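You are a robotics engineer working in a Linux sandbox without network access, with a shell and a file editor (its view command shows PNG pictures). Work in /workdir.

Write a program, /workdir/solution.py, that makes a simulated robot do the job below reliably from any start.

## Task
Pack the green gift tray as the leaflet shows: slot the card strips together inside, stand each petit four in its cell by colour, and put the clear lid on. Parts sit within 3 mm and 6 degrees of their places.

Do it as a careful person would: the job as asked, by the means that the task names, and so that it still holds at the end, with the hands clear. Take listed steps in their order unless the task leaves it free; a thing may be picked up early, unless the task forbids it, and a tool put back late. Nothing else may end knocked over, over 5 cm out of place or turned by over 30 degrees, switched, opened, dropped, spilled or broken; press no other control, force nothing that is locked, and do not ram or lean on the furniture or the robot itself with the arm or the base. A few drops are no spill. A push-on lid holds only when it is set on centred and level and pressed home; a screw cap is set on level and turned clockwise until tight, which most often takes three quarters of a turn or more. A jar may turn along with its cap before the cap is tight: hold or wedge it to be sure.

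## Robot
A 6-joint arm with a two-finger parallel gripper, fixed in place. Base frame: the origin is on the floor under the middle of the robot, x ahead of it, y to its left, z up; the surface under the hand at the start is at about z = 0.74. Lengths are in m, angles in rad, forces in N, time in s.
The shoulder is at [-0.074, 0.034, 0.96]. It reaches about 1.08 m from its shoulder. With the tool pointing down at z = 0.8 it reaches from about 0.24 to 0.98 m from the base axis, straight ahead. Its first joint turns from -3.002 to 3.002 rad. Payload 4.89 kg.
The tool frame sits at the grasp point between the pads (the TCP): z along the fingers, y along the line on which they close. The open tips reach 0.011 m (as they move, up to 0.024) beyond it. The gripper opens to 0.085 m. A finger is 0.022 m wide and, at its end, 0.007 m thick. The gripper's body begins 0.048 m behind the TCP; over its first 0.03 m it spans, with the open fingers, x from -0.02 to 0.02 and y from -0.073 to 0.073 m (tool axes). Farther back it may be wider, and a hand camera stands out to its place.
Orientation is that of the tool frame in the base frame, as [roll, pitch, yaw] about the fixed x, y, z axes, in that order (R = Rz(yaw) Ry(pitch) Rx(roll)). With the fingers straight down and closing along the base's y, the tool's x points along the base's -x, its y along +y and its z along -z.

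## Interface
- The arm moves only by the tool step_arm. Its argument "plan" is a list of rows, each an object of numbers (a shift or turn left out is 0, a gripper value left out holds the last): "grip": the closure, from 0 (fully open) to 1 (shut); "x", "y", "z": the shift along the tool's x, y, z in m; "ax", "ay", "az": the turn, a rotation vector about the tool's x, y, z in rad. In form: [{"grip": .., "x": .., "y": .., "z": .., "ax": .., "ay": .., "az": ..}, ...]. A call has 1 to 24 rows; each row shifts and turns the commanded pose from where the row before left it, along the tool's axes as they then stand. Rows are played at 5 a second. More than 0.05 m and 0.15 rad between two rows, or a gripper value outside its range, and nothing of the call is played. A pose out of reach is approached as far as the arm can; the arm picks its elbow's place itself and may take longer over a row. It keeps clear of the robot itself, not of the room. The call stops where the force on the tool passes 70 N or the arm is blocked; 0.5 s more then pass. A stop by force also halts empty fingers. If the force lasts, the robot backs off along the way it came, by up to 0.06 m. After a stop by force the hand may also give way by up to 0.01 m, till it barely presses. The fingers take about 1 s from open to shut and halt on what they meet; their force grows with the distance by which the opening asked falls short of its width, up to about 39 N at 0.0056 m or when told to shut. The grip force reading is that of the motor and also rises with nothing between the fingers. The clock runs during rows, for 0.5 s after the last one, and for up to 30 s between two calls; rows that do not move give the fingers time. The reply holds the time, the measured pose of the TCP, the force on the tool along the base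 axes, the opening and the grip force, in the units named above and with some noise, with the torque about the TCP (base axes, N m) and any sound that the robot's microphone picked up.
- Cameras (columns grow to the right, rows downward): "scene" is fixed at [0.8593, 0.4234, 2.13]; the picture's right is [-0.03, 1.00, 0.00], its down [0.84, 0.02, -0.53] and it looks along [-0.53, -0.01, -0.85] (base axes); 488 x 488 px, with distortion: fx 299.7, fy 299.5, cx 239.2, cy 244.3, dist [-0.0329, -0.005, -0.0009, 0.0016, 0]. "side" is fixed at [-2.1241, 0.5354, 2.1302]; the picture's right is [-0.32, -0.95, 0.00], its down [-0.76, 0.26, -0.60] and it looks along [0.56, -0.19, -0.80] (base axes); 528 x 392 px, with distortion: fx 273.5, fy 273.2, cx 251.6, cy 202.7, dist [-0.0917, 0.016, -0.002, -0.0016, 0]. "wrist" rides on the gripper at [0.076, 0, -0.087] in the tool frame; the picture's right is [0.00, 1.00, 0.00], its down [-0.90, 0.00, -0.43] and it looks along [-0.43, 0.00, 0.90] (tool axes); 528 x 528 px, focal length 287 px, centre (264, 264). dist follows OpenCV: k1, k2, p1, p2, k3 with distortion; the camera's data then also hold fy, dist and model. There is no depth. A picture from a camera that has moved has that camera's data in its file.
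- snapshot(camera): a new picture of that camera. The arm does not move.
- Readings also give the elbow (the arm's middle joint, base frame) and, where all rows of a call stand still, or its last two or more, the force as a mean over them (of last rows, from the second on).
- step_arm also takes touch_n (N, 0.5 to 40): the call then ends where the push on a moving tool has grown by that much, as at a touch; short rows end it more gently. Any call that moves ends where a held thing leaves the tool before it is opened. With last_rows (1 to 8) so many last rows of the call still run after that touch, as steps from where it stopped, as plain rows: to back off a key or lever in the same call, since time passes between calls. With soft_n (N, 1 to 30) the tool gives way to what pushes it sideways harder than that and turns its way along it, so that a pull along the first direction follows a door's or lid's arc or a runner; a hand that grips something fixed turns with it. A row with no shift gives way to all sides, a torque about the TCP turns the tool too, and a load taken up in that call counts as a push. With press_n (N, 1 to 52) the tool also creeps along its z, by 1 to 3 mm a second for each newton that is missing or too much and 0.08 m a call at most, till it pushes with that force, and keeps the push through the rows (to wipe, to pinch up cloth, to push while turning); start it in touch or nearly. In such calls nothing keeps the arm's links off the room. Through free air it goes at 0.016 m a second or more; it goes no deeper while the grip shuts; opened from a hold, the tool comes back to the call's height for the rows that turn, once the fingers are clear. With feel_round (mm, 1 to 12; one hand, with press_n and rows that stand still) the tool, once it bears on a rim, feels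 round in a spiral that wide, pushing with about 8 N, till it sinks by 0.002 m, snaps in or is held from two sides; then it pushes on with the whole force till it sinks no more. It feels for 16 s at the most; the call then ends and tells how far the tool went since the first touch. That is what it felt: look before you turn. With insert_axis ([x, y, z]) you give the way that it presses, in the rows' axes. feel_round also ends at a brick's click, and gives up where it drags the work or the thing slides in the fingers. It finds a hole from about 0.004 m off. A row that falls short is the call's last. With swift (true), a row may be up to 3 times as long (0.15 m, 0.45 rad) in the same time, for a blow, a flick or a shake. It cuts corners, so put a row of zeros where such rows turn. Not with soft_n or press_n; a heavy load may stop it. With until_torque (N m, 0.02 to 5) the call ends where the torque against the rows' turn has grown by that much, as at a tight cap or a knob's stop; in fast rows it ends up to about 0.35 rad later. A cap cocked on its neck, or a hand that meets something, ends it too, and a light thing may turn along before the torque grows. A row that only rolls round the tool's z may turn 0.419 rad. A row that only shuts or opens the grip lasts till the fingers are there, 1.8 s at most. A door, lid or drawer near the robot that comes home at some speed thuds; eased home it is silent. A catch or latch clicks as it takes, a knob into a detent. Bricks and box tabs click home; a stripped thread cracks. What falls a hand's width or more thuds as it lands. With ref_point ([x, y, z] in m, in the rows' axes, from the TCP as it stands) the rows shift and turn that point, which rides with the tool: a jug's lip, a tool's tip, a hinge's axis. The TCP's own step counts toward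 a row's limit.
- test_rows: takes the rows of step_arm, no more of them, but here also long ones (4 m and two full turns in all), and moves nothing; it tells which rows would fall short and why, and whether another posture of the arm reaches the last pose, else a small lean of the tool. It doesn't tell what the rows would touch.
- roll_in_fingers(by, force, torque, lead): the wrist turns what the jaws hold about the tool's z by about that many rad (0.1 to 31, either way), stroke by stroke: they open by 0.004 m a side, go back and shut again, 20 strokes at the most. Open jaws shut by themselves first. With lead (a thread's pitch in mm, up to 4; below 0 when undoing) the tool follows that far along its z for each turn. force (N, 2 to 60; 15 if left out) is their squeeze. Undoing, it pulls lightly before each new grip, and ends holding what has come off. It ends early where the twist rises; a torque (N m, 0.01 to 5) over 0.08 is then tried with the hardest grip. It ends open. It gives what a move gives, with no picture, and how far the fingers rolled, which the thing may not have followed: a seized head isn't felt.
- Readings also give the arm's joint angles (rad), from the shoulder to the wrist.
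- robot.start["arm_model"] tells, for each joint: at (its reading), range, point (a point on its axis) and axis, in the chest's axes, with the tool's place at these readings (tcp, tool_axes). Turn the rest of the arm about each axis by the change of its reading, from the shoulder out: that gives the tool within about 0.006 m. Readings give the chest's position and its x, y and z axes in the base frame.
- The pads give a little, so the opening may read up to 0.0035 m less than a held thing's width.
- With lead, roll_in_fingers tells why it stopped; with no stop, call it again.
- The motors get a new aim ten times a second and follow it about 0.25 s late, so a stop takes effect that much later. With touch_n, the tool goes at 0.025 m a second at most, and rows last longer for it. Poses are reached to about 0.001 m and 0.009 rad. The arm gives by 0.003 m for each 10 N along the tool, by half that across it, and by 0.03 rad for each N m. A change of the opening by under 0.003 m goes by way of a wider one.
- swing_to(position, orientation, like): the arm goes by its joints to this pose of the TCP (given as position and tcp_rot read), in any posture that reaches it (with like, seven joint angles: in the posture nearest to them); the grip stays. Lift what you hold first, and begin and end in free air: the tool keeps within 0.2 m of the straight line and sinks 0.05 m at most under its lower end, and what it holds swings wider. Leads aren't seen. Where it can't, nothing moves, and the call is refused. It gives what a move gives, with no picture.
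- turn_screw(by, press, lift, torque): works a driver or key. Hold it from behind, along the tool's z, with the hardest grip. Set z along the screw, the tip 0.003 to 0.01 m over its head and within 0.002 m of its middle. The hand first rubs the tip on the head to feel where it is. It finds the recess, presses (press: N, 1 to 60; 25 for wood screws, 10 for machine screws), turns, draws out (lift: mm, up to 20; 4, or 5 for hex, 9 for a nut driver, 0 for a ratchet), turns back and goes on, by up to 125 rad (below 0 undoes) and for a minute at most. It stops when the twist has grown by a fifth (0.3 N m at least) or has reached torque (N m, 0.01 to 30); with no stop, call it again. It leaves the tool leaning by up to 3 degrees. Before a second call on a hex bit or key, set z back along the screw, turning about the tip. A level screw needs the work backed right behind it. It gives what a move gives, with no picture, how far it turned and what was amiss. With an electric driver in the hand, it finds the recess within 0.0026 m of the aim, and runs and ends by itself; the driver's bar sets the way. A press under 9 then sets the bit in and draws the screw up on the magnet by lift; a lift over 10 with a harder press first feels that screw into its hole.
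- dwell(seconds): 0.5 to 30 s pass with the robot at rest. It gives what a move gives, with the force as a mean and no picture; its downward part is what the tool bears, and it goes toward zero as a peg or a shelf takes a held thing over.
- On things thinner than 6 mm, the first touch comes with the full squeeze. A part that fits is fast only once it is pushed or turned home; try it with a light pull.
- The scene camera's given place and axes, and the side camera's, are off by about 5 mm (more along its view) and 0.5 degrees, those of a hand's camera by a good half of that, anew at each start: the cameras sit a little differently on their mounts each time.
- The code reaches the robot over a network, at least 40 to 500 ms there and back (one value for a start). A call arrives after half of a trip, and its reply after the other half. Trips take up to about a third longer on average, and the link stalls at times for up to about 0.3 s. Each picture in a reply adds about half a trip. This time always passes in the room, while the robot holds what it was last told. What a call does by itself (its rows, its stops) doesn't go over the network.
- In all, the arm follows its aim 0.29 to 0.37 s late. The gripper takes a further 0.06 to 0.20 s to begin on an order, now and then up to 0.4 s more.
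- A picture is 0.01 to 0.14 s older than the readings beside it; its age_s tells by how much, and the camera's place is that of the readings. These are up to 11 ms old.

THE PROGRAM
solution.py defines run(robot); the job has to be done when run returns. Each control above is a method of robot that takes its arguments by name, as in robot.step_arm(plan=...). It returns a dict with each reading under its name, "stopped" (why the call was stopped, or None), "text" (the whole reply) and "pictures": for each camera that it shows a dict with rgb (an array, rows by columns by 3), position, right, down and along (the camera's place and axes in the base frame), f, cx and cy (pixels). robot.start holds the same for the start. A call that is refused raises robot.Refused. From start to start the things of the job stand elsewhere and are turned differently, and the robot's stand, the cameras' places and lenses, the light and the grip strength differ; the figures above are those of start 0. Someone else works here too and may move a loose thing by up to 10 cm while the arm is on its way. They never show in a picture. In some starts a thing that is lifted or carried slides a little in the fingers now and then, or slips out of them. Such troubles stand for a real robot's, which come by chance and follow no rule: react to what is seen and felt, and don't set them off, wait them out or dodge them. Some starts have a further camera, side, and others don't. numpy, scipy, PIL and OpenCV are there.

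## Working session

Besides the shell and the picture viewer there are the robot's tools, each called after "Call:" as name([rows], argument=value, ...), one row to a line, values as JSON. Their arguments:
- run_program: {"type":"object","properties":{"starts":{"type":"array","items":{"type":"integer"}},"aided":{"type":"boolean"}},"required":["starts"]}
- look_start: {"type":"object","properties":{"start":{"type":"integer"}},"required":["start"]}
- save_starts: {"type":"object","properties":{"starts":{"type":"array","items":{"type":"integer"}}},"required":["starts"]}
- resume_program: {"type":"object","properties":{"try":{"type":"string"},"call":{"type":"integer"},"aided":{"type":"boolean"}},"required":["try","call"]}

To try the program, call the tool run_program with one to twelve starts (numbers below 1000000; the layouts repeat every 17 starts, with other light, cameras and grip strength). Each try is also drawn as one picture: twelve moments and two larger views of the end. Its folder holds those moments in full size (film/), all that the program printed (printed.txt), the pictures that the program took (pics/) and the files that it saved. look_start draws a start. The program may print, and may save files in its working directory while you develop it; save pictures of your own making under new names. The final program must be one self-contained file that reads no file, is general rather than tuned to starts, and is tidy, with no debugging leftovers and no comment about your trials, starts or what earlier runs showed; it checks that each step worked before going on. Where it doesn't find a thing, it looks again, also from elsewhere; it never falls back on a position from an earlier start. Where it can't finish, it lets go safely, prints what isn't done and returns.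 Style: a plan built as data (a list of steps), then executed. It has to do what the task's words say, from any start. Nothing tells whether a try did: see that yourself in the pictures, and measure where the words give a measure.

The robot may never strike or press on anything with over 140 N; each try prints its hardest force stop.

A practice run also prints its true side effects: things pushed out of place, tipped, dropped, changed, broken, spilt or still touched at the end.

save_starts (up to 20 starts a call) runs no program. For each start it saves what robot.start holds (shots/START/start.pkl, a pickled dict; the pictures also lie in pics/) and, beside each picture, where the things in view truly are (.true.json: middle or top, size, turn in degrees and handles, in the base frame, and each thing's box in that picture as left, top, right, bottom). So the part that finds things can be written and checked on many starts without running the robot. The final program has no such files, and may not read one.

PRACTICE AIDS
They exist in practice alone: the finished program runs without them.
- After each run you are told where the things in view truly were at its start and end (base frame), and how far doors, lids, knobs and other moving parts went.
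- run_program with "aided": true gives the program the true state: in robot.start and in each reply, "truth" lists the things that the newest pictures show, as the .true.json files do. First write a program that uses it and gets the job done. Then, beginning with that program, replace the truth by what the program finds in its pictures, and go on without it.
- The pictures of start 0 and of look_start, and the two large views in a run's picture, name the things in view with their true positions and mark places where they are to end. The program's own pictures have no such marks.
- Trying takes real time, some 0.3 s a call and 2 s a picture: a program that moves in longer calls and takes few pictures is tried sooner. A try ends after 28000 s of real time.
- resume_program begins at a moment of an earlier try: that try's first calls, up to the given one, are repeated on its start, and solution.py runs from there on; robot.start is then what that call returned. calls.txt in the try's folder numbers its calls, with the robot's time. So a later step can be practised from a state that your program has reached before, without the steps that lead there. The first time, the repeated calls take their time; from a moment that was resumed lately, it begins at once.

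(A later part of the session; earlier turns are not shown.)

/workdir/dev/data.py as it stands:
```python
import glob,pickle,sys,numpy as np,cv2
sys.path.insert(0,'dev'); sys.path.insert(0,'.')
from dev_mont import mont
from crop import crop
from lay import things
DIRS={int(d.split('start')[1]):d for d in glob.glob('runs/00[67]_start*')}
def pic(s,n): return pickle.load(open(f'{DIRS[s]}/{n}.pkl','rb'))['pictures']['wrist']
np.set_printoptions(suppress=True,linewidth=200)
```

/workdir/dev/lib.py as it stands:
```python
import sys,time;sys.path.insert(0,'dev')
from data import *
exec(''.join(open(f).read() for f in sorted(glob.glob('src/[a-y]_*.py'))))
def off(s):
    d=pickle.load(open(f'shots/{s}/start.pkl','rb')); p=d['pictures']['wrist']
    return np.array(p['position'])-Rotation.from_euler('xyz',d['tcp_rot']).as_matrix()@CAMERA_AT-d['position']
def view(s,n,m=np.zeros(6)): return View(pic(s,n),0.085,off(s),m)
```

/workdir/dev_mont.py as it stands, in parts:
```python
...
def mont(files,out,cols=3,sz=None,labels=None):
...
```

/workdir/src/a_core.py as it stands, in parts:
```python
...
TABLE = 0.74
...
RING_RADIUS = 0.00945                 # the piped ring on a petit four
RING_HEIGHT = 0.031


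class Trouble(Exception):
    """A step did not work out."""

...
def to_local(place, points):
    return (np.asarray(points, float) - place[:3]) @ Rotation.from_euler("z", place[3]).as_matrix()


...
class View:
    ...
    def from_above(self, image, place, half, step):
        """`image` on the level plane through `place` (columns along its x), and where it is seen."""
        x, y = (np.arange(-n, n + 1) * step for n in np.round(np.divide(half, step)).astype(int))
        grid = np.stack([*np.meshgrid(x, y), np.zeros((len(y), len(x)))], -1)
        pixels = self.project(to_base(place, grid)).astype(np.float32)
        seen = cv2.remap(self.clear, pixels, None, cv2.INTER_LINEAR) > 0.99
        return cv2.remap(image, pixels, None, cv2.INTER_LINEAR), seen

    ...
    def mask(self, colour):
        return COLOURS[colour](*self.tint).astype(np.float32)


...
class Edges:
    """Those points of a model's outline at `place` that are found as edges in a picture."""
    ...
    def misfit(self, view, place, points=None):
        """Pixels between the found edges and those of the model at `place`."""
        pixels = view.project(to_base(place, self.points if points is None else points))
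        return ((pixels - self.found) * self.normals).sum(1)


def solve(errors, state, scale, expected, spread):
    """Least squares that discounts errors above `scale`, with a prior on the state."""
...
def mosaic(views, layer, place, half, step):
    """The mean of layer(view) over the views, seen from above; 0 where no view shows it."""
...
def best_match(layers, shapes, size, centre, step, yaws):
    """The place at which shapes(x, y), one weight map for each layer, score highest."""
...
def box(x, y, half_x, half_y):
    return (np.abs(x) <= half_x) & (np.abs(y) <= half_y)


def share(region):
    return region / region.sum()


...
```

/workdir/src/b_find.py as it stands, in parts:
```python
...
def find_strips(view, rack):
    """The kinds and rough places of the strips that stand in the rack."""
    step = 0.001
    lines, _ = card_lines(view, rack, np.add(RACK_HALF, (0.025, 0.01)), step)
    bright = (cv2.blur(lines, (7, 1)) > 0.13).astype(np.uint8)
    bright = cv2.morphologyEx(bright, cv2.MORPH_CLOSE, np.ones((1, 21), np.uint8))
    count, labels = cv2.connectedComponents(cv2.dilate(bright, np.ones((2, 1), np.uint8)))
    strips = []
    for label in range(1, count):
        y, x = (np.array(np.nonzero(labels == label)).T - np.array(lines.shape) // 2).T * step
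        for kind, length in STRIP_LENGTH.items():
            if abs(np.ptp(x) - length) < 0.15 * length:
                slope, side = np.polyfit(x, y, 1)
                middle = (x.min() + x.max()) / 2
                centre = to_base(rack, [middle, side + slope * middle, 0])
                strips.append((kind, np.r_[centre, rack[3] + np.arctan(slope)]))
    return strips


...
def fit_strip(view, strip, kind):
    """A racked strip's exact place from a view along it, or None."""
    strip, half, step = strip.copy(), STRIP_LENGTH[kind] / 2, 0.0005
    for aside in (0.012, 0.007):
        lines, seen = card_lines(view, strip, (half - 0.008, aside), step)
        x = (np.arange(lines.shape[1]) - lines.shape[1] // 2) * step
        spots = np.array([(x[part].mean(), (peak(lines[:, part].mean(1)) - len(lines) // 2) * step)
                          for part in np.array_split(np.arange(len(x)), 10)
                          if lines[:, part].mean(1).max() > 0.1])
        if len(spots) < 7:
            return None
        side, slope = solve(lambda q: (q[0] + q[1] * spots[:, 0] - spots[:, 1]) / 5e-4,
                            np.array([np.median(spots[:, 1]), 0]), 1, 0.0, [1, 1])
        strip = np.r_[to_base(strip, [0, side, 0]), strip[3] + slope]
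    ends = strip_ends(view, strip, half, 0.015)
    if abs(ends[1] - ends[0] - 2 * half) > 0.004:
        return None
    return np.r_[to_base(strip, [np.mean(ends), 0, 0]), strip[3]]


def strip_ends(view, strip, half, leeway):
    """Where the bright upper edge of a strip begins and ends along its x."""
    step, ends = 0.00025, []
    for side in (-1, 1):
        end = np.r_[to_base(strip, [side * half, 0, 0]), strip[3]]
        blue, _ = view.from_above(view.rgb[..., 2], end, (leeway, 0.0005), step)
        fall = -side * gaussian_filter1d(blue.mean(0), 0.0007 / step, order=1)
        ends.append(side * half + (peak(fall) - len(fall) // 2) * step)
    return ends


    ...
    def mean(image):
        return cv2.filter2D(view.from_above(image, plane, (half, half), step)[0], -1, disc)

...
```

View /workdir/v/a.png

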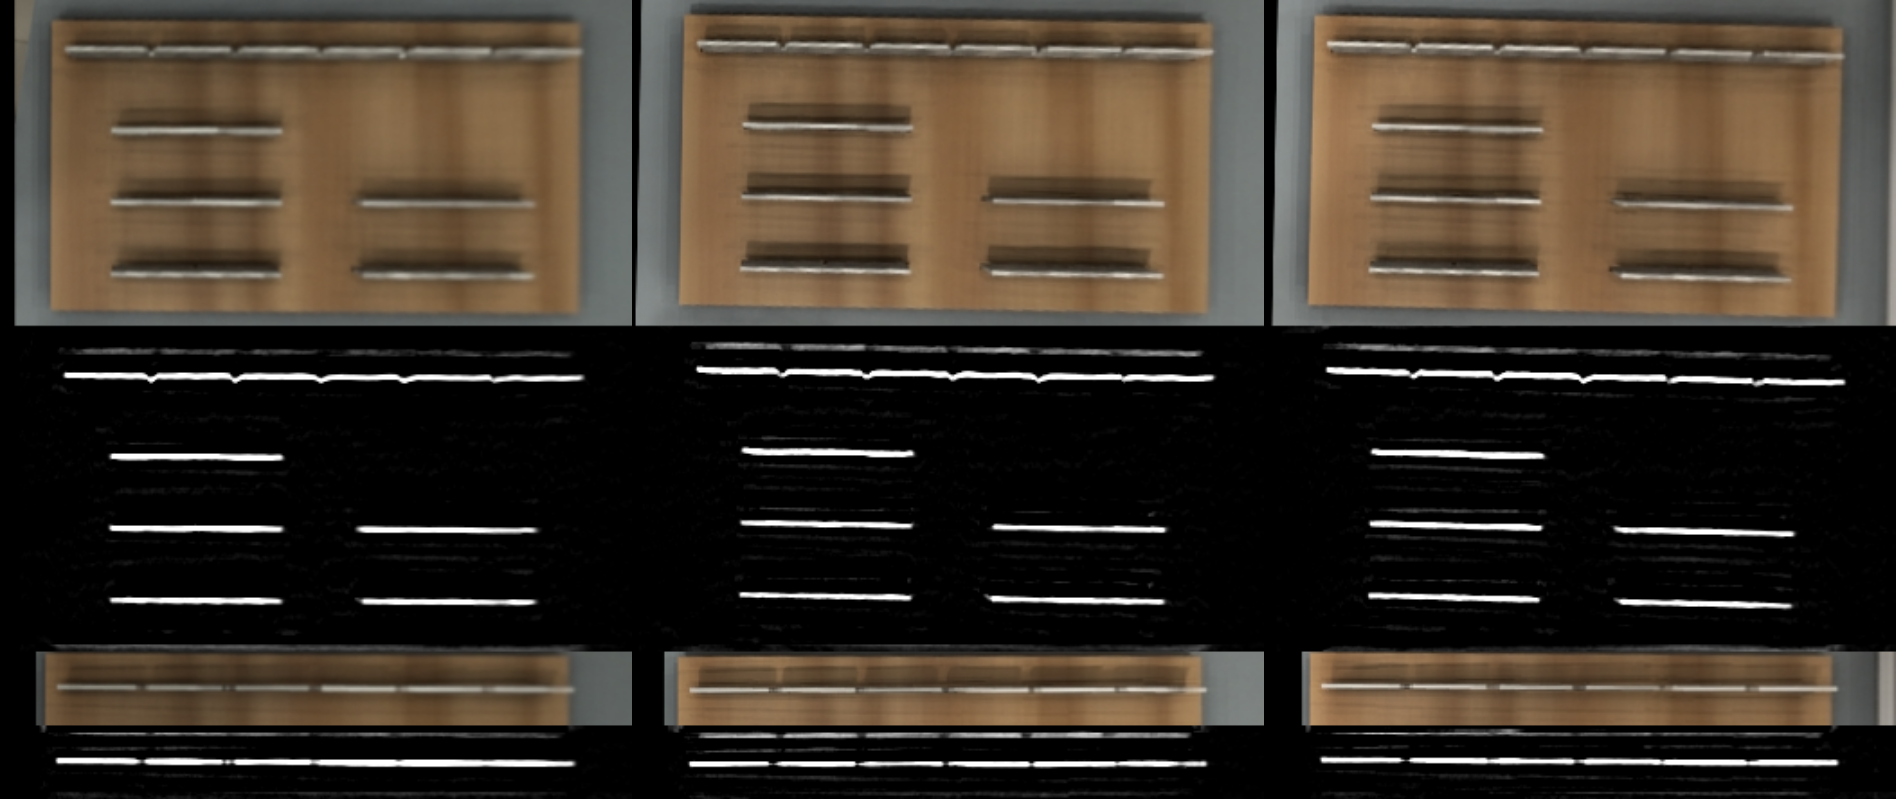

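```bash
cd /workdir && python3 - <<'E'
s=open('src/b_find.py').read()
s=s.replace("(cv2.blur(lines, (7, 1)) > 0.13)","(cv2.blur(lines, (7, 1)) > 0.28)").replace("if lines[:, part].mean(1).max() > 0.1])","if lines[:, part].mean(1).max() > 0.18])")
s=s.replace("""        blue, _ = view.from_above(view.rgb[..., 2], end, (leeway, 0.0005), step)
        fall = -side * gaussian_filter1d(blue.mean(0), 0.0007 / step, order=1)
""","""        blue, _ = view.from_above(view.rgb[..., 2], end, (leeway, 0.004), step)
        middle = len(blue) // 2
        line = blue[middle - 2:middle + 3].mean(0) - blue[[0, 1, 2, -3, -2, -1]].mean(0)
        fall = -side * gaussian_filter1d(line, 0.0007 / step, order=1)
""")
s+='''

# ---------------------------------------------------------------- the lid

def ribbon_shapes(x, y):
    cross = box(x, y, RIBBON_HALF[0], RIBBON_HALF[1]) | box(x, y, 0.042, 0.012)
    return [share(cross) - 2 * share(box(x, y, 0.07, 0.075) & ~cross)]


def find_lid(views, centre, half):
    """Rough places of the clear lid from the cross of its red ribbon and bow, or None."""
    plane, step = np.array([centre[0], centre[1], TABLE + RIBBON_HEIGHT + 0.004, 0.0]), 0.003
    red = mosaic(views, lambda v: v.mask("red"), plane, (half, half), step)
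    score, place = best_match([red], ribbon_shapes, 0.105, plane, step, np.radians(np.arange(0, 180, 3)))
    place[2] = TABLE + RIBBON_HEIGHT
    return place if score > 0.3 else None
'''
open('src/b_find.py','w').write(s)
s=open('src/a_core.py').read()
s=s.replace("RING_HEIGHT = 0.031\n","RING_HEIGHT = 0.031\n\nRIBBON_HALF = (0.009, 0.0538)         # the band across the lid's top, along and across the lid\nRIBBON_HEIGHT = 0.043\n")
open('src/a_core.py','w').write(s)
E
python3 dev/t_find.py | cut -c1-150
cat > dev/t_lid.py <<'E'
import sys;sys.path.insert(0,'dev')
from lib import *
from scipy.optimize import least_squares
M=pickle.load(open('dev/mounts.pkl','rb'))
def model(g):
    P=[];T=[];Rr=[]
    for sx in (-1,1):
        for y in np.r_[-49:-28:2,29:50:2]/1000: P.append([sx*g[0],y,0]);T.append([0,1,0]);Rr.append([-sx,0,0])
        for x in np.linspace(-.006,.006,9): P.append([x,sx*g[1],0]);T.append([1,0,0]);Rr.append([0,-sx,0])
    return map(lambda a:np.array(a,float),(P,T,Rr))
o=[]
for s in sorted(DIRS):
    if s==14: continue
    m=M[s][0]; S=[view(s,f'survey_{k}',m) for k in range(3)]; V=[view(s,f'lid_{k}',m) for k in range(3)]
    l0=find_lid(S,[.35,.35],.7); l1=find_lid(V[:1],l0,.2)
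    x=np.r_[l1,.009,.0538]
    for reach in (6,4,3,2):
        E=[Edges(v,v.rgb[...,0]-v.rgb[...,1],x[:4],*model(x[4:]),reach) for v in V]
        def res(q):
            out=[]
            for k,(v,e) in enumerate(zip(V,E)):
                P=e.points.copy(); end=np.abs(P[:,1])>.05; P[end,1]=np.sign(P[end,1])*q[5]; P[~end,0]=np.sign(P[~end,0])*q[4]
                r=e.misfit(v,q[:4],P); out.append(r[~(end&(k==2)&(np.sign(P[:,1])==np.sign(to_local(q[:4],v.at)[1])))])
            return np.concatenate(out)
        x=solve(res,x,reach/5,x,[1]*6)
    print(s,np.round((l0-x[:4])*[1e3,1e3,0,57.3]),np.round((l1-x[:4])*[1e3,1e3,0,57.3]),np.round(x*[1e3,1e3,1e3,57.3,1e3,1e3],2),np.median(np.abs(res(x))).round(2))
    if s in (0,4,9):
        for v in V: o.append(v.from_above(v.rgb,x[:4]+[0,0,0.019*(v is not V[0]),0],(.06,.06),0.0003)[0][:,:,::-1].astype(np.uint8))
mont(o,'v/a.png',5)
E
python3 dev/t_lid.py
```

```text
0 rack [-4. 66.] [-4. 66.] [0. 0.] lsssss l [-1.  1.] ([-0.3, 0.1], 0.4) s [0. 0.] ([0.5, -0.1], 0.3) patches 8 0.19 b:63,61,60,53 p:64,63,62,57 g:71,
1 rack [-6. 74.] [-3. 65.] [ 1. -1.] lsssss l [-0.  2.] ([0.1, 0.9], -0.0) s [0. 1.] ([0.6, 0.7], -0.0) patches 8 0.2 b:76,75,74,61 p:83,78,76 g:81,79
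2 rack [-7. 77.] [-3. 65.] [1. 1.] lsssss l [-0.  2.] ([0.0, 0.1], 0.2) s [0. 1.] ([0.3, 0.1], 0.3) patches 8 0.16 b:78,77,71,58 p:83,77,77 g:82,79,78
3 rack [-1. 77.] [-3. 66.] [-1. -1.] lsssss l [-0.  1.] ([0.3, -0.4], -0.2) s [0. 1.] ([0.9, 0.3], 0.0) patches 8 0.15 b:85,84,84,74 p:84,83,82,81 g:8
4 rack [-2. 70.] [-2. 65.] [-0. -2.] lsssss l [0. 1.] ([0.8, -0.1], 0.0) s [-1.  1.] ([0.3, 0.4], 0.2) patches 8 0.18 b:79,74,72,70 p:82,82,81,81 g:86
5 rack [-2. 67.] [-2. 62.] [-3. -1.] lsssss l [-1.  1.] ([0.5, -0.3], -0.3) s [0. 0.] ([-0.3, -0.4], -0.4) patches 8 0.18 b:63,63,55,49 p:68,64,59,54 
6 rack [-3. 76.] [-2. 65.] [ 1. -1.] lsssss l [-0.  1.] ([-0.4, -0.4], 0.4) s [-1.  0.] ([-0.9, -0.1], 0.5) patches 9 0.19 b:86,80,74,71 p:82,82,78,77
7 rack [-4. 78.] [-4. 66.] [ 1. -1.] lsssss l [-0.  2.] ([-0.1, 0.3], 0.1) s [-1.  1.] ([-0.2, 0.8], -0.1) patches 8 0.16 b:85,84,83,82 p:86,83,82,80 
8 rack [-4. 70.] [-3. 65.] [ 0. -0.] lsssss l [-0.  1.] ([0.3, 0.3], -0.4) s [0. 1.] ([0.0, 0.5], -0.3) patches 8 0.19 b:85,85,74,72 p:85,84,82,80 g:8
9 rack [-6. 77.] [-5. 66.] [0. 0.] lsssss l [-1.  2.] ([-0.5, 0.9], 0.2) s [-0.  1.] ([-0.1, 0.4], 0.2) patches 8 0.18 b:80,72,72,69,45 p:76,75,74,68 
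10 rack [-3. 64.] [-3. 64.] [0. 0.] lsssss l [-0.  1.] ([0.1, -0.5], -0.1) s [0. 0.] ([-1.1, -0.5], -0.1) patches 8 0.16 b:82,79,70,59 p:84,83,82,80 g
11 rack [-2. 70.] [-1. 61.] [-1. -1.] lsssss l [-1.  1.] ([-0.1, -0.6], -0.2) s [-0.  1.] ([-0.4, 0.4], -0.2) patches 8 0.18 b:82,64,62,56 p:81,80,78,
12 rack [-2. 65.] [-2. 65.] [ 1. -1.] lsssss l [-1.  2.] ([0.1, 0.6], 0.2) s [0. 0.] ([0.5, 0.2], 0.1) patches 8 0.17 b:59,56 p:77,74,72,70 g:76,76,74
13 rack [-2. 78.] [-4. 67.] [ 1. -1.] lsssss l [-0.  2.] ([0.2, 0.6], 0.0) s [-1.  1.] ([-0.3, -0.1], -0.1) patches 8 0.12 b:84,72,51,49 p:80,78,75,70
16 rack [-3. 80.] [-5. 66.] [ 1. -1.] lsssss l [-1.  2.] ([-0.3, 1.1], 0.5) s [0. 1.] ([0.6, 0.1], 0.5) patches 8 0.19 b:82,80,78,77 p:83,80,80,75 g:8
0 [-0.  1. -0. -1.] [-0. -2. -0.  2.] [239.16 444.99 783.09 135.86   8.97  53.35] 0.13
1 [ 1.  2. -0.  1.] [ 1. -1. -0.  1.] [382.34 446.55 783.75 136.55   8.99  53.28] 0.11
2 [ 2.  1. -0.  0.] [ 2.  1. -0.  0.] [392.76 460.46 783.17 128.84   9.01  53.42] 0.08
3 [ 2.  2. -0. -1.] [-1. -1. -0. -1.] [317.56 317.91 783.66 132.76   8.97  53.36] 0.1
4 [-1.  0. -0.  0.] [ 2.  0. -0.  0.] [249.2  442.73 783.9  137.63   8.98  53.26] 0.08
5 [ 1. -0. -0. -0.] [-2. -0. -0. -0.] [273.63 461.18 784.81 120.32   8.87  52.9 ] 0.09
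6 [-37.  39.  -0.  -0.] [ 2. -0. -0. -0.] [408.22 338.16 783.32 144.47   8.95  53.31] 0.1
7 [-1.  1. -0. -1.] [-1. -2. -0. -1.] [371.94 262.21 783.33 126.64   8.99  53.31] 0.05
8 [ 0.  2. -0.  0.] [ 0. -1. -0.  0.] [367.77 338.81 783.46 134.59   8.96  53.19] 0.08
9 [ 0.  3.  0. -1.] [ 0. -0.  0. -1.] [298.7  320.23 782.59 138.83   8.99  53.4 ] 0.08
10 [ 0.  0. -0. -0.] [ 0.  0. -0. -0.] [202.72 403.58 783.8  135.2    8.99  53.21] 0.08
11 [-0.  1.  0.  2.] [-0. -2.  0.  2.] [227.18 448.   782.96 136.45   8.95  53.28] 0.08
12 [ 2.  2. -0.  1.] [ 2. -1. -0.  1.] [225.48 378.01 783.87 137.03   8.89  53.06] 0.11
13 [ 0.  2. -0. -1.] [ 0. -1. -0. -1.] [379.61 380.96 783.65 132.55   8.96  53.37] 0.14
16 [ 1.  1. -0.  0.] [ 1.  1. -0.  0.] [351.95 346.06 783.06 137.83   8.99  53.37] 0.08
```

View /workdir/v/a.png

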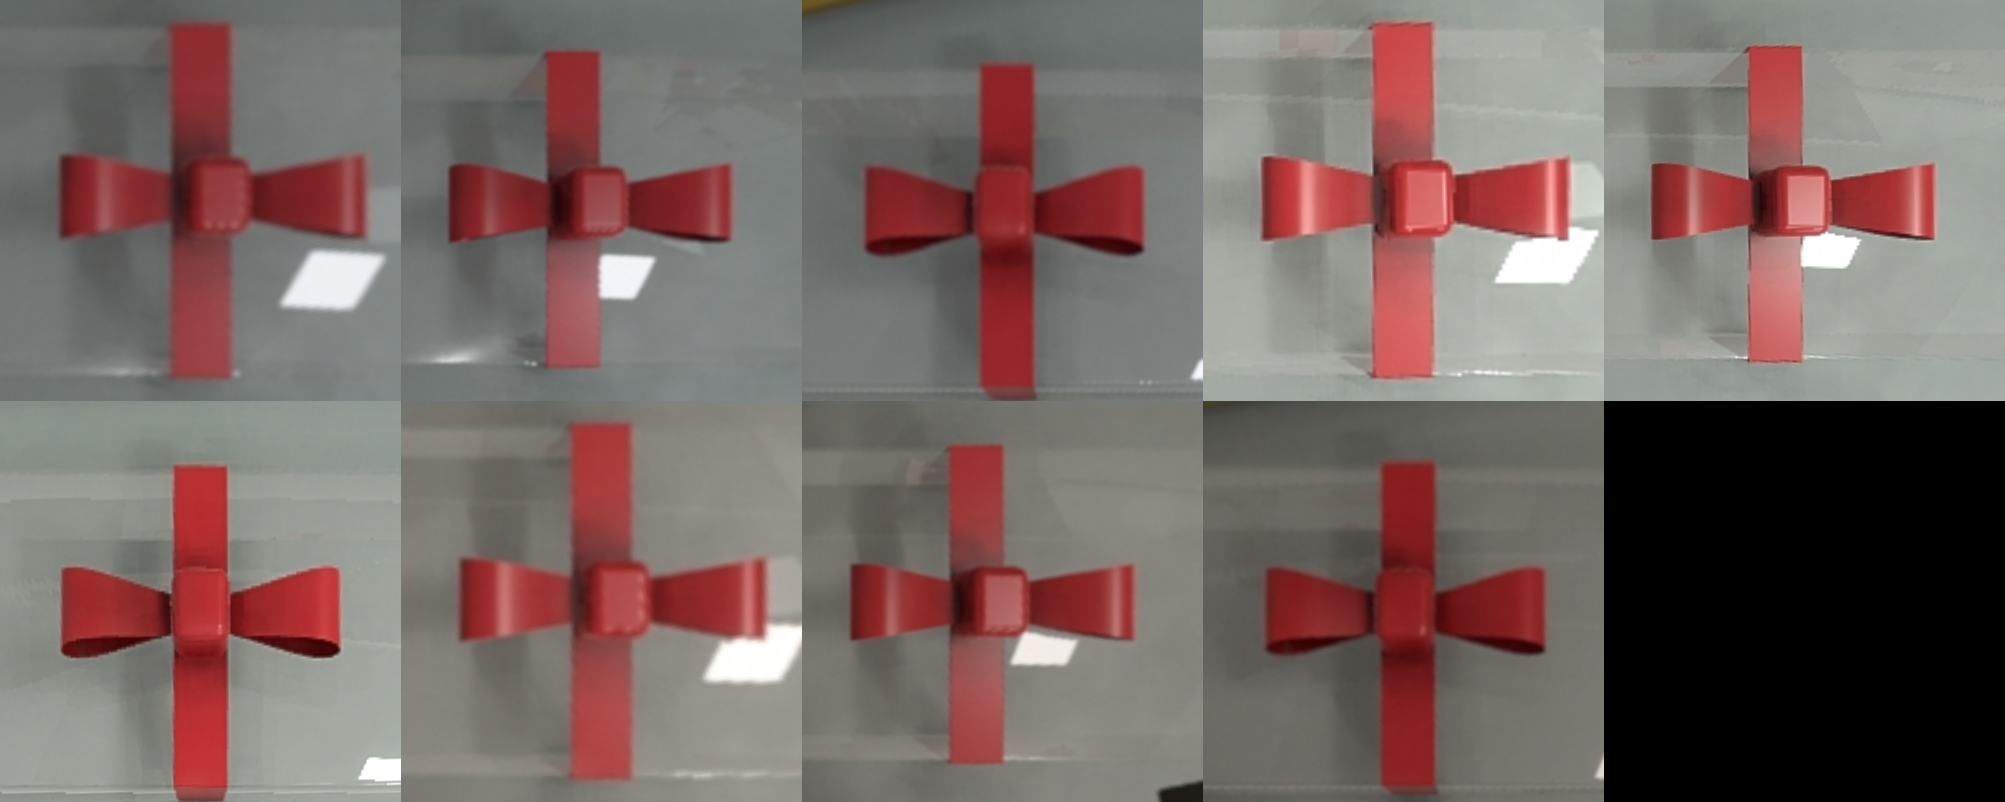

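```bash
cd /workdir && python3 - <<'E'
import pickle,numpy as np
for s in (0,7,15):
    m=pickle.load(open(f'shots/{s}/start.pkl','rb'))['arm_model']
    print(m if s==0 else m['joints'][0] if isinstance(m,dict) and 'joints' in m else m)
E
grep -o '"marks.*' shots/0/pics/000_wrist.true.json | head -c 500; ls pics start0/pics runs/002_start1/pics
```

```text
{'at': [1.32313, 0.26093, 0.0, 1.63537, 1.8963, 1.5708, 1.32313], 'range': [[-2.96706, 2.96706], [-1.65806, 1.95477], [0.0, 0.0], [0.03491, 2.86234], [-1.15192, 4.76475], [-2.96706, 2.96706], [-3.05433, 3.05433]], 'point': [[0.06, 0.0, 0.0], [-0.0738, 0.0338, 0.0], [-0.0738, 0.0338, 0.0], [0.0801, 0.108, 0.4106], [0.1712, 0.4681, 0.2853], [0.048, 0.4992, 0.2853], [0.0726, 0.5962, 0.1853]], 'axis': [[0.0, 0.0, 1.0], [-0.9695, 0.2452, 0.0], [0.0, 0.0, 0.0], [-0.9695, 0.2452, 0.0], [0.9695, -0.2452, 0.0], [-0.2452, -0.9695, -0.0001], [0.0001, 0.0001, -1.0]], 'slides': [False, False, False, False, False, False, False], 'tcp': [0.0726, 0.5962, 0.0433], 'tool_axes': [[-1.0, 0.0, -0.0001], [0.0, 1.0, 0.0001], [0.0001, 0.0001, -1.0]]}
{'at': [1.12766, 0.24958, 0.0, 1.46712, 1.71671, 1.5708, 1.12766], 'range': [[-2.96706, 2.96706], [-1.65806, 1.95477], [0.0, 0.0], [0.03491, 2.86234], [-1.15192, 4.76475], [-2.96706, 2.96706], [-3.05433, 3.05433]], 'point': [[0.06, 0.0, 0.0], [-0.0647, 0.0592, 0.0], [-0.0647, 0.0592, 0.0], [0.0987, 0.0979, 0.4118], [0.265, 0.4482, 0.3548], [0.1503, 0.5027, 0.3548], [0.1932, 0.593, 0.2548]], 'axis': [[0.0, 0.0, 1.0], [-0.9034, 0.4288, 0.0], [0.0, 0.0, 0.0], [-0.9034, 0.4288, 0.0], [0.9034, -0.4288, 0.0], [-0.4288, -0.9034, 0.0], [0.0, 0.0, -1.0]], 'slides': [False, False, False, False, False, False, False], 'tcp': [0.1932, 0.593, 0.1128], 'tool_axes': [[-1.0, 0.0, 0.0], [0.0, 1.0, 0.0], [0.0, 0.0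, -1.0]]}
{'at': [-0.26599, -0.14643, 0.0, 2.13489, 1.98828, 1.5708, -0.26616], 'range': [[-2.96706, 2.96706], [-1.65806, 1.95477], [0.0, 0.0], [0.03491, 2.86234], [-1.15192, 4.76475], [-2.96706, 2.96706], [-3.05433, 3.05433]], 'point': [[0.06, 0.0, 0.0], [0.0963, 0.1331, 0.0], [0.0963, 0.1331, 0.0], [0.002, 0.0231, 0.4205], [0.3477, -0.0711, 0.2615], [0.3811, 0.0514, 0.2615], [0.4776, 0.0251, 0.1615]], 'axis': [[0.0, 0.0, 1.0], [0.2628, 0.9649, 0.0], [0.0, 0.0, 0.0], [0.2628, 0.9649, 0.0], [-0.2628, -0.9649, 0.0], [-0.9649, 0.2628, 0.0001], [-0.0001, 0.0, -1.0]], 'slides': [False, False, False, False, False, False, False], 'tcp': [0.4775, 0.0251, 0.0194], 'tool_axes': [[-1.0, -0.0003, 0.0001], [-0.0003, 1.0, 0.0], [-0.0001, 0.0, -1.0]]}
pics:

runs/002_start1/pics:
000_scene.json
000_scene.png
000_side.json
000_side.png
000_wrist.json
000_wrist.png

start0/pics:
000_scene.json
000_scene.png
000_side.json
000_side.png
000_wrist.json
000_wrist.png
```

```bash
cd /workdir && ls -la . src dev && cat src/a_core.py
```

```text
.:
total 44
drwxr-xr-x  9 agent agent 4096 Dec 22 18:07 .
drwxr-xr-x 22 root  root  4096 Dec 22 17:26 ..
drwxr-xr-x  2 agent agent 4096 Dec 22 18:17 dev
-rw-r--r--  1 agent agent  865 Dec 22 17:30 dev_mont.py
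drwxr-xr-x  2 agent agent 4096 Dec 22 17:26 pics
drwxr-xr-x 23 agent agent 4096 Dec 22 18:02 runs
drwxr-xr-x 19 agent agent 4096 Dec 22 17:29 shots
-rw-r--r--  1 agent agent 3365 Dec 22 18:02 solution.py
drwxr-xr-x  2 agent agent 4096 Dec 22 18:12 src
drwxr-xr-x  3 agent agent 4096 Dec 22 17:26 start0
drwxr-xr-x  2 agent agent 4096 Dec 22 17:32 v

dev:
total 108
drwxr-xr-x 2 agent agent 4096 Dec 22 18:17 .
drwxr-xr-x 9 agent agent 4096 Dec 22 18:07 ..
-rw-r--r-- 1 agent agent 2695 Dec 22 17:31 base.py
-rw-r--r-- 1 agent agent  362 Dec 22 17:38 crop.py
-rw-r--r-- 1 agent agent  370 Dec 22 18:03 data.py
-rw-r--r-- 1 agent agent 1208 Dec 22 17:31 ex1.py
-rw-r--r-- 1 agent agent 2026 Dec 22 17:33 ex2.py
-rw-r--r-- 1 agent agent 1508 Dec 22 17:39 ex3.py
-rw-r--r-- 1 agent agent 2631 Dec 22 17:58 ex4.py
-rw-r--r-- 1 agent agent 4219 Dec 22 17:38 fit1.py
-rw-r--r-- 1 agent agent 2792 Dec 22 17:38 fit2.py
-rw-r--r-- 1 agent agent  921 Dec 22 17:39 fit3.py
-rw-r--r-- 1 agent agent 1128 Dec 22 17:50 fit4.py
-rw-r--r-- 1 agent agent 1195 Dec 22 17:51 fit5.py
-rw-r--r-- 1 agent agent 1092 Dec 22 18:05 gm.py
-rw-r--r-- 1 agent agent  841 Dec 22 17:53 lay.py
-rw-r--r-- 1 agent agent  403 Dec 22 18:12 lib.py
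-rw-r--r-- 1 agent agent 2426 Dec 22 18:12 mounts.pkl
-rw-r--r-- 1 agent agent 1431 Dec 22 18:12 t_find.py
-rw-r--r-- 1 agent agent 1684 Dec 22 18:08 t_geo.py
-rw-r--r-- 1 agent agent 1567 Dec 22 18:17 t_lid.py
-rw-r--r-- 1 agent agent  509 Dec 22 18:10 t_mask.py
-rw-r--r-- 1 agent agent 1756 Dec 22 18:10 t_ring.py
-rw-r--r-- 1 agent agent 1043 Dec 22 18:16 t_s.py
-rw-r--r-- 1 agent agent 1216 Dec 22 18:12 t_tray.py
-rw-r--r-- 1 agent agent  280 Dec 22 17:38 x15.npy

src:
total 36
drwxr-xr-x 2 agent agent  4096 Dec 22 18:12 .
drwxr-xr-x 9 agent agent  4096 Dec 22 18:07 ..
-rw-r--r-- 1 agent agent 13694 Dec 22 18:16 a_core.py
-rw-r--r-- 1 agent agent  8446 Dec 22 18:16 b_find.py
"""Pack the gift tray as the leaflet shows: card strips, petits fours by colour, lid.

A "place" is an array [x, y, z, yaw] in the base frame. Lengths are in m, angles in rad.
"""
from functools import cached_property, lru_cache

import cv2
import numpy as np
from scipy.ndimage import gaussian_filter1d, map_coordinates
from scipy.spatial.transform import Rotation

TABLE = 0.74
QUARTER = np.pi / 2
LEVEL = np.eye(4)[:, [0, 1, 3]]       # turns (x, y, yaw) into a change of place

# The hand: the camera's place and its right, down and along axes (columns) in the tool frame.
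CAMERA_AT = np.array([0.0763, 0.0, -0.0866])
CAMERA_AXES = np.array([[0.0, -0.9025, -0.4307], [1.0, 0.0, 0.0], [0.0, -0.4307, 0.9025]])
FULL_OPENING = 0.085

# The tray: half its inner length and width, and the outline of a wall's cross-section
# as (distance from the inner face, height over the table).
TRAY_HALF = np.array([0.144, 0.048])
WALL = np.array([[0.0, 4.3], [0.0, 23.8], [1.0, 23.8], [2.9, 21.0], [2.9, 4.3]]) / 1000
FLOOR = 0.004
CELL = 0.048

STRIP_LENGTH = {"long": 0.287, "short": 0.095}
STRIP_HEIGHT = 0.026
RACK_HALF = (0.15, 0.08)
RACK_TOP = 0.032                      # a racked strip's upper edge over the table

RING_RADIUS = 0.00945                 # the piped ring on a petit four
RING_HEIGHT = 0.031

RIBBON_HALF = (0.009, 0.0538)         # the band across the lid's top, along and across the lid
RIBBON_HEIGHT = 0.043


class Trouble(Exception):
    """A step did not work out."""


# ---------------------------------------------------------------- geometry

def heading(point):
    return np.arctan2(point[1], point[0])


def nearest_turn(angle, to, period=np.pi):
    """The angle that equals `angle` up to whole periods and is closest to `to`."""
    return to + (angle - to + period / 2) % period - period / 2


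def to_base(place, points):
    points = np.asarray(points, float)
    return points @ Rotation.from_euler("z", place[3]).as_matrix().T + place[:3]


def to_local(place, points):
    return (np.asarray(points, float) - place[:3]) @ Rotation.from_euler("z", place[3]).as_matrix()


def apart(a, b):
    return float(np.hypot(a[0] - b[0], a[1] - b[1]))


def tool_axes(yaw, pitch=0.0, roll=0.0):
    """Fingers down, the camera looking toward `yaw`; pitch tips the fingers that way."""
    return Rotation.from_euler("ZYX", [yaw, -pitch, roll]).as_matrix() @ np.diag([-1.0, 1.0, -1.0])


def tip_reach(opening):
    """How far the fingertips stand beyond the TCP."""
    return 0.024 - 0.013 * (opening / FULL_OPENING) ** 2.7


# ---------------------------------------------------------------- pictures

@lru_cache(maxsize=None)
def clear_of_hand(opening_mm, size, focal):
    """1 for the pixels that the gripper does not cover at this opening."""
    half, tip = opening_mm / 2000, tip_reach(opening_mm / 1000)
    pad = [(x, y, z) for x in (-0.012, 0.012) for y, z in (
        (half - 0.0005, tip + 0.001), (half + 0.0085, tip + 0.001),
        (half + 0.016, tip - 0.02), (half - 0.0005, tip - 0.04))]
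    link = [(x, y, z) for x in (-0.021, 0.021) for y, z in (
        (half + 0.002, tip - 0.04), (half + 0.03, tip - 0.038),
        (half + 0.002, -0.06), (0.075, -0.06))]
    clear = np.ones((size, size), np.uint8)
    clear[int(0.89 * size):] = 0
    for part in (pad, link):
        for side in (-1, 1):
            q = (np.array(part) * [1, side, 1] - CAMERA_AT) @ CAMERA_AXES
            outline = size / 2 + focal * q[:, :2] / q[:, 2:]
            cv2.fillConvexPoly(clear, cv2.convexHull(outline.astype(np.int32)), 0)
    clear[:3] = clear[:, :3] = clear[:, -3:] = 0
    return clear.astype(np.float32)


def sample(image, pixels):
    return map_coordinates(image, [pixels[..., 1], pixels[..., 0]], order=1, mode="nearest")


class View:
    """One picture of the wrist camera, with the camera's and the tool's pose."""

    def __init__(self, picture, opening, offset, mount):
        self.rgb = picture["rgb"].astype(np.float32)
        self.focal = picture["f"]
        self.middle = np.array([picture["cx"], picture["cy"]]) - 0.5
        self.given_axes = Rotation.from_matrix(
            np.stack([picture["right"], picture["down"], picture["along"]], 1)).as_matrix()
        self.given_at = np.array(picture["position"]) - offset
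        self.tool = self.given_axes @ CAMERA_AXES.T
        self.tcp = self.given_at - self.tool @ CAMERA_AT
        self.clear = clear_of_hand(round(opening * 1000), len(self.rgb), self.focal)
        self.set_mount(mount)

    def set_mount(self, mount):
        """Correct the camera's pose by its shift and turn on the mount."""
        self.at = self.given_at + self.given_axes @ mount[:3]
        self.axes = self.given_axes @ Rotation.from_rotvec(mount[3:]).as_matrix()

    def project(self, points):
        q = (points - self.at) @ self.axes
        return self.middle + self.focal * q[..., :2] / np.maximum(q[..., 2:], 1e-3)

    def sees(self, pixels):
        return sample(self.clear, pixels) > 0.99

    def from_above(self, image, place, half, step):
        """`image` on the level plane through `place` (columns along its x), and where it is seen."""
        x, y = (np.arange(-n, n + 1) * step for n in np.round(np.divide(half, step)).astype(int))
        grid = np.stack([*np.meshgrid(x, y), np.zeros((len(y), len(x)))], -1)
        pixels = self.project(to_base(place, grid)).astype(np.float32)
        seen = cv2.remap(self.clear, pixels, None, cv2.INTER_LINEAR) > 0.99
        return cv2.remap(image, pixels, None, cv2.INTER_LINEAR), seen

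    @cached_property
    def tint(self):
        """Log ratios red/green and blue/green, and the green level."""
        r, g, b = np.moveaxis(cv2.GaussianBlur(self.rgb, (0, 0), 0.8) + 2, -1, 0)
        return np.log(r / g), np.log(b / g), g

    def mask(self, colour):
        return COLOURS[colour](*self.tint).astype(np.float32)


COLOURS = {
    "gold": lambda r, b, g: (b < -0.55) & (r > 0.04) & (r < -0.42 * b) & (g > 35),
    "wall": lambda r, b, g: (r < -0.28) & (b < -0.2),
    "wood": lambda r, b, g: (b < -0.24) & (r > -0.43 * b) & (r < -0.95 * b) & (g > 40),
    "red": lambda r, b, g: (r > 0.75) & (b < 0.4),
    "pink": lambda r, b, g: (r > 0.22) & (b > -0.03) & (g > 30),
    "green": lambda r, b, g: (r < -0.03) & (r > -0.42) & (b < -0.3) & (b < 1.5 * r) & (g > 45),
}


def edge_search(image, pixels, normals, reach):
    """Distance along each normal to the steepest rise within `reach` pixels, and its slope."""
    along = np.arange(-reach - 2, reach + 2.01, 0.5)
    across = normals[:, ::-1] * [-1, 1]
    probe = (pixels[:, None, None] + normals[:, None, None] * along[:, None, None]
             + across[:, None, None] * np.arange(-2, 3)[:, None])
    slope = 2 * gaussian_filter1d(sample(image, probe).mean(2), 1.2, axis=1, order=1)
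    rows, k = np.arange(len(pixels)), np.argmax(slope[:, 4:-4], 1) + 4
    before, peak, after = slope[rows, k - 1], slope[rows, k], slope[rows, k + 1]
    shift = 0.5 * (before - after) / np.minimum(before - 2 * peak + after, -1e-9)
    return along[k] + 0.5 * np.clip(shift, -1, 1), peak * (peak >= np.maximum(before, after))


class Edges:
    """Those points of a model's outline at `place` that are found as edges in a picture."""

    def __init__(self, view, image, place, points, tangents, rising, reach):
        pixels, ahead, bright = (view.project(to_base(place, points + 1e-3 * way))
                                 for way in (0, tangents, rising))
        normals = (ahead - pixels)[:, ::-1] * [-1, 1]
        normals /= np.linalg.norm(normals, axis=1, keepdims=True)
        normals *= np.sign(((bright - pixels) * normals).sum(1, keepdims=True))
        shift, slope = edge_search(image, pixels, normals, reach)
        found = pixels + normals * shift[:, None]
        seen = view.sees(pixels) & view.sees(found + 3 * normals) & view.sees(found - 3 * normals)
        good = seen & (slope > 3)
        self.seen = seen.sum()
        self.points, self.found, self.normals = points[good], found[good], normals[good]

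    def misfit(self, view, place, points=None):
        """Pixels between the found edges and those of the model at `place`."""
        pixels = view.project(to_base(place, self.points if points is None else points))
        return ((pixels - self.found) * self.normals).sum(1)


def solve(errors, state, scale, expected, spread):
    """Least squares that discounts errors above `scale`, with a prior on the state."""
    prior = 1 / np.asarray(spread, float) ** 2
    for round_ in range(7):
        now = errors(state)
        slopes = np.stack([errors(state + 1e-6 * e) - now for e in np.eye(len(state))], 1) / 1e-6
        weighted = slopes.T / (1 + (now / (scale * max(4 - round_, 1))) ** 2)
        state = state - np.linalg.solve(weighted @ slopes + np.diag(prior),
                                        weighted @ now + prior * (state - expected))
    return state


def mosaic(views, layer, place, half, step):
    """The mean of layer(view) over the views, seen from above; 0 where no view shows it."""
    total = count = 0
    for view in views:
        image, seen = view.from_above(layer(view), place, half, step)
        total, count = total + image * seen, count + seen
    return (total / np.maximum(count, 1)).astype(np.float32)


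def best_match(layers, shapes, size, centre, step, yaws):
    """The place at which shapes(x, y), one weight map for each layer, score highest."""
    n = int(size / step)
    x, y = np.meshgrid(*[np.arange(-n, n + 1) * step] * 2)
    best = (-np.inf, None)
    for yaw in yaws:
        c, s = np.cos(yaw), np.sin(yaw)
        score = sum(cv2.filter2D(layer, -1, weights.astype(np.float32), borderType=cv2.BORDER_CONSTANT)
                    for layer, weights in zip(layers, shapes(c * x + s * y, c * y - s * x)))
        _, top, _, cell = cv2.minMaxLoc(score)
        if top > best[0]:
            shift = (np.array(cell) - np.array(score.shape[::-1]) // 2) * step
            best = (top, np.array([*(centre[:2] + shift), centre[2], yaw]))
    return best


def box(x, y, half_x, half_y):
    return (np.abs(x) <= half_x) & (np.abs(y) <= half_y)


def share(region):
    return region / region.sum()


# ---------------------------------------------------------------- the tray

def tray_shapes(x, y):
    inside, wall, around = (box(x, y, *TRAY_HALF + grow) for grow in (-0.002, 0.008, 0.035))
    beyond = share(around & ~box(x, y, *TRAY_HALF + 0.015))
    return share(inside) - beyond, share(wall & ~box(x, y, *TRAY_HALF - 0.006)) - beyond


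def find_tray(views, centre, half):
    """The tray's rough place from its gold floor within green walls, or None."""
    plane, step = np.array([centre[0], centre[1], TABLE + 0.01, 0.0]), 0.004
    layers = [mosaic(views, lambda v: v.mask(colour), plane, (half, half), step)
              for colour in ("gold", "wall")]
    score, place = best_match(layers, tray_shapes, 0.2, plane, step, np.radians(np.arange(0, 180, 3)))
    place[2:] = TABLE, nearest_turn(place[3], heading(place) - QUARTER)
    return place if score > 0.35 else None


def tray_edges(view, tray):
    """Points on the walls' outlines as this view sees them, their tangents and bright sides."""
    eye = to_local(tray, view.at)
    points, tangents, rising = [], [], []
    for axis, spots in ((0, np.r_[-36:-13:2, 14:37:2] / 1000), (1, np.linspace(-0.13, 0.13, 40))):
        normal, tangent = np.eye(3)[axis], np.eye(3)[1 - axis]
        for side in (-1, 1):
            bearing = (WALL[:, 0] + TRAY_HALF[axis] - side * eye[axis]) / (eye[2] - WALL[:, 1])
            for outward, corner in ((1, WALL[bearing.argmax()]), (-1, WALL[bearing.argmin()])):
                start = normal * side * (TRAY_HALF[axis] + corner[0]) + [0, 0, corner[1]]
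                points += [start + spot * tangent for spot in spots]
                tangents += [tangent] * len(spots)
                rising += [normal * side * outward] * len(spots)
    return np.array(points), np.array(tangents), np.array(rising)


def match_tray(view, tray, reach):
    contrast = view.rgb[..., 0] - 0.55 * view.rgb[..., 1]
    return Edges(view, contrast, tray, *tray_edges(view, tray), reach)


def fit_tray(view, tray):
    """The tray's exact place from one view and a rough place, or None."""
    tray = tray.copy()
    for reach in (10, 6, 3, 2):
        edges = match_tray(view, tray, reach)
        if len(edges.points) < 40:
            return None
        tray += LEVEL @ solve(lambda q: edges.misfit(view, tray + LEVEL @ q), np.zeros(3), reach / 5,
                              0.0, [0.01, 0.01, 0.1])
    close = edges.points[np.abs(edges.misfit(view, tray)) < 1.2]
    at_ends = np.abs(close[:, 0]) > 0.14
    return tray if len(close) > 0.45 * edges.seen and min(at_ends.sum(), (~at_ends).sum()) >= 14 else None


def fit_mount(views, tray):
    """The camera's error on its mount and the tray's place from views all round, and the worst misfit."""
    def errors(q):
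        for view in views:
            view.set_mount(q[:6])
        return [edges.misfit(view, q[6:10]) + q[10] for view, edges in zip(views, matches)]

    state = expected = np.r_[np.zeros(6), tray, 0.0]
    for reach, height_spread in ((9, 1e-5), (6, 1e-5), (4, 1e-4), (3, 3e-4), (2, 3e-4)):
        for view in views:
            view.set_mount(state[:6])
        matches = [match_tray(view, state[6:10], reach) for view in views]
        state = solve(lambda q: np.concatenate(errors(q)), state, reach / 5,
                      expected, [0.002] * 3 + [0.004] * 3 + [1, 1, height_spread, 1, 0.1])
    worst = max(np.percentile(np.abs(e), 60) if len(e) > 40 else np.inf for e in errors(state))
    return state[:6], state[6:10], worst
```

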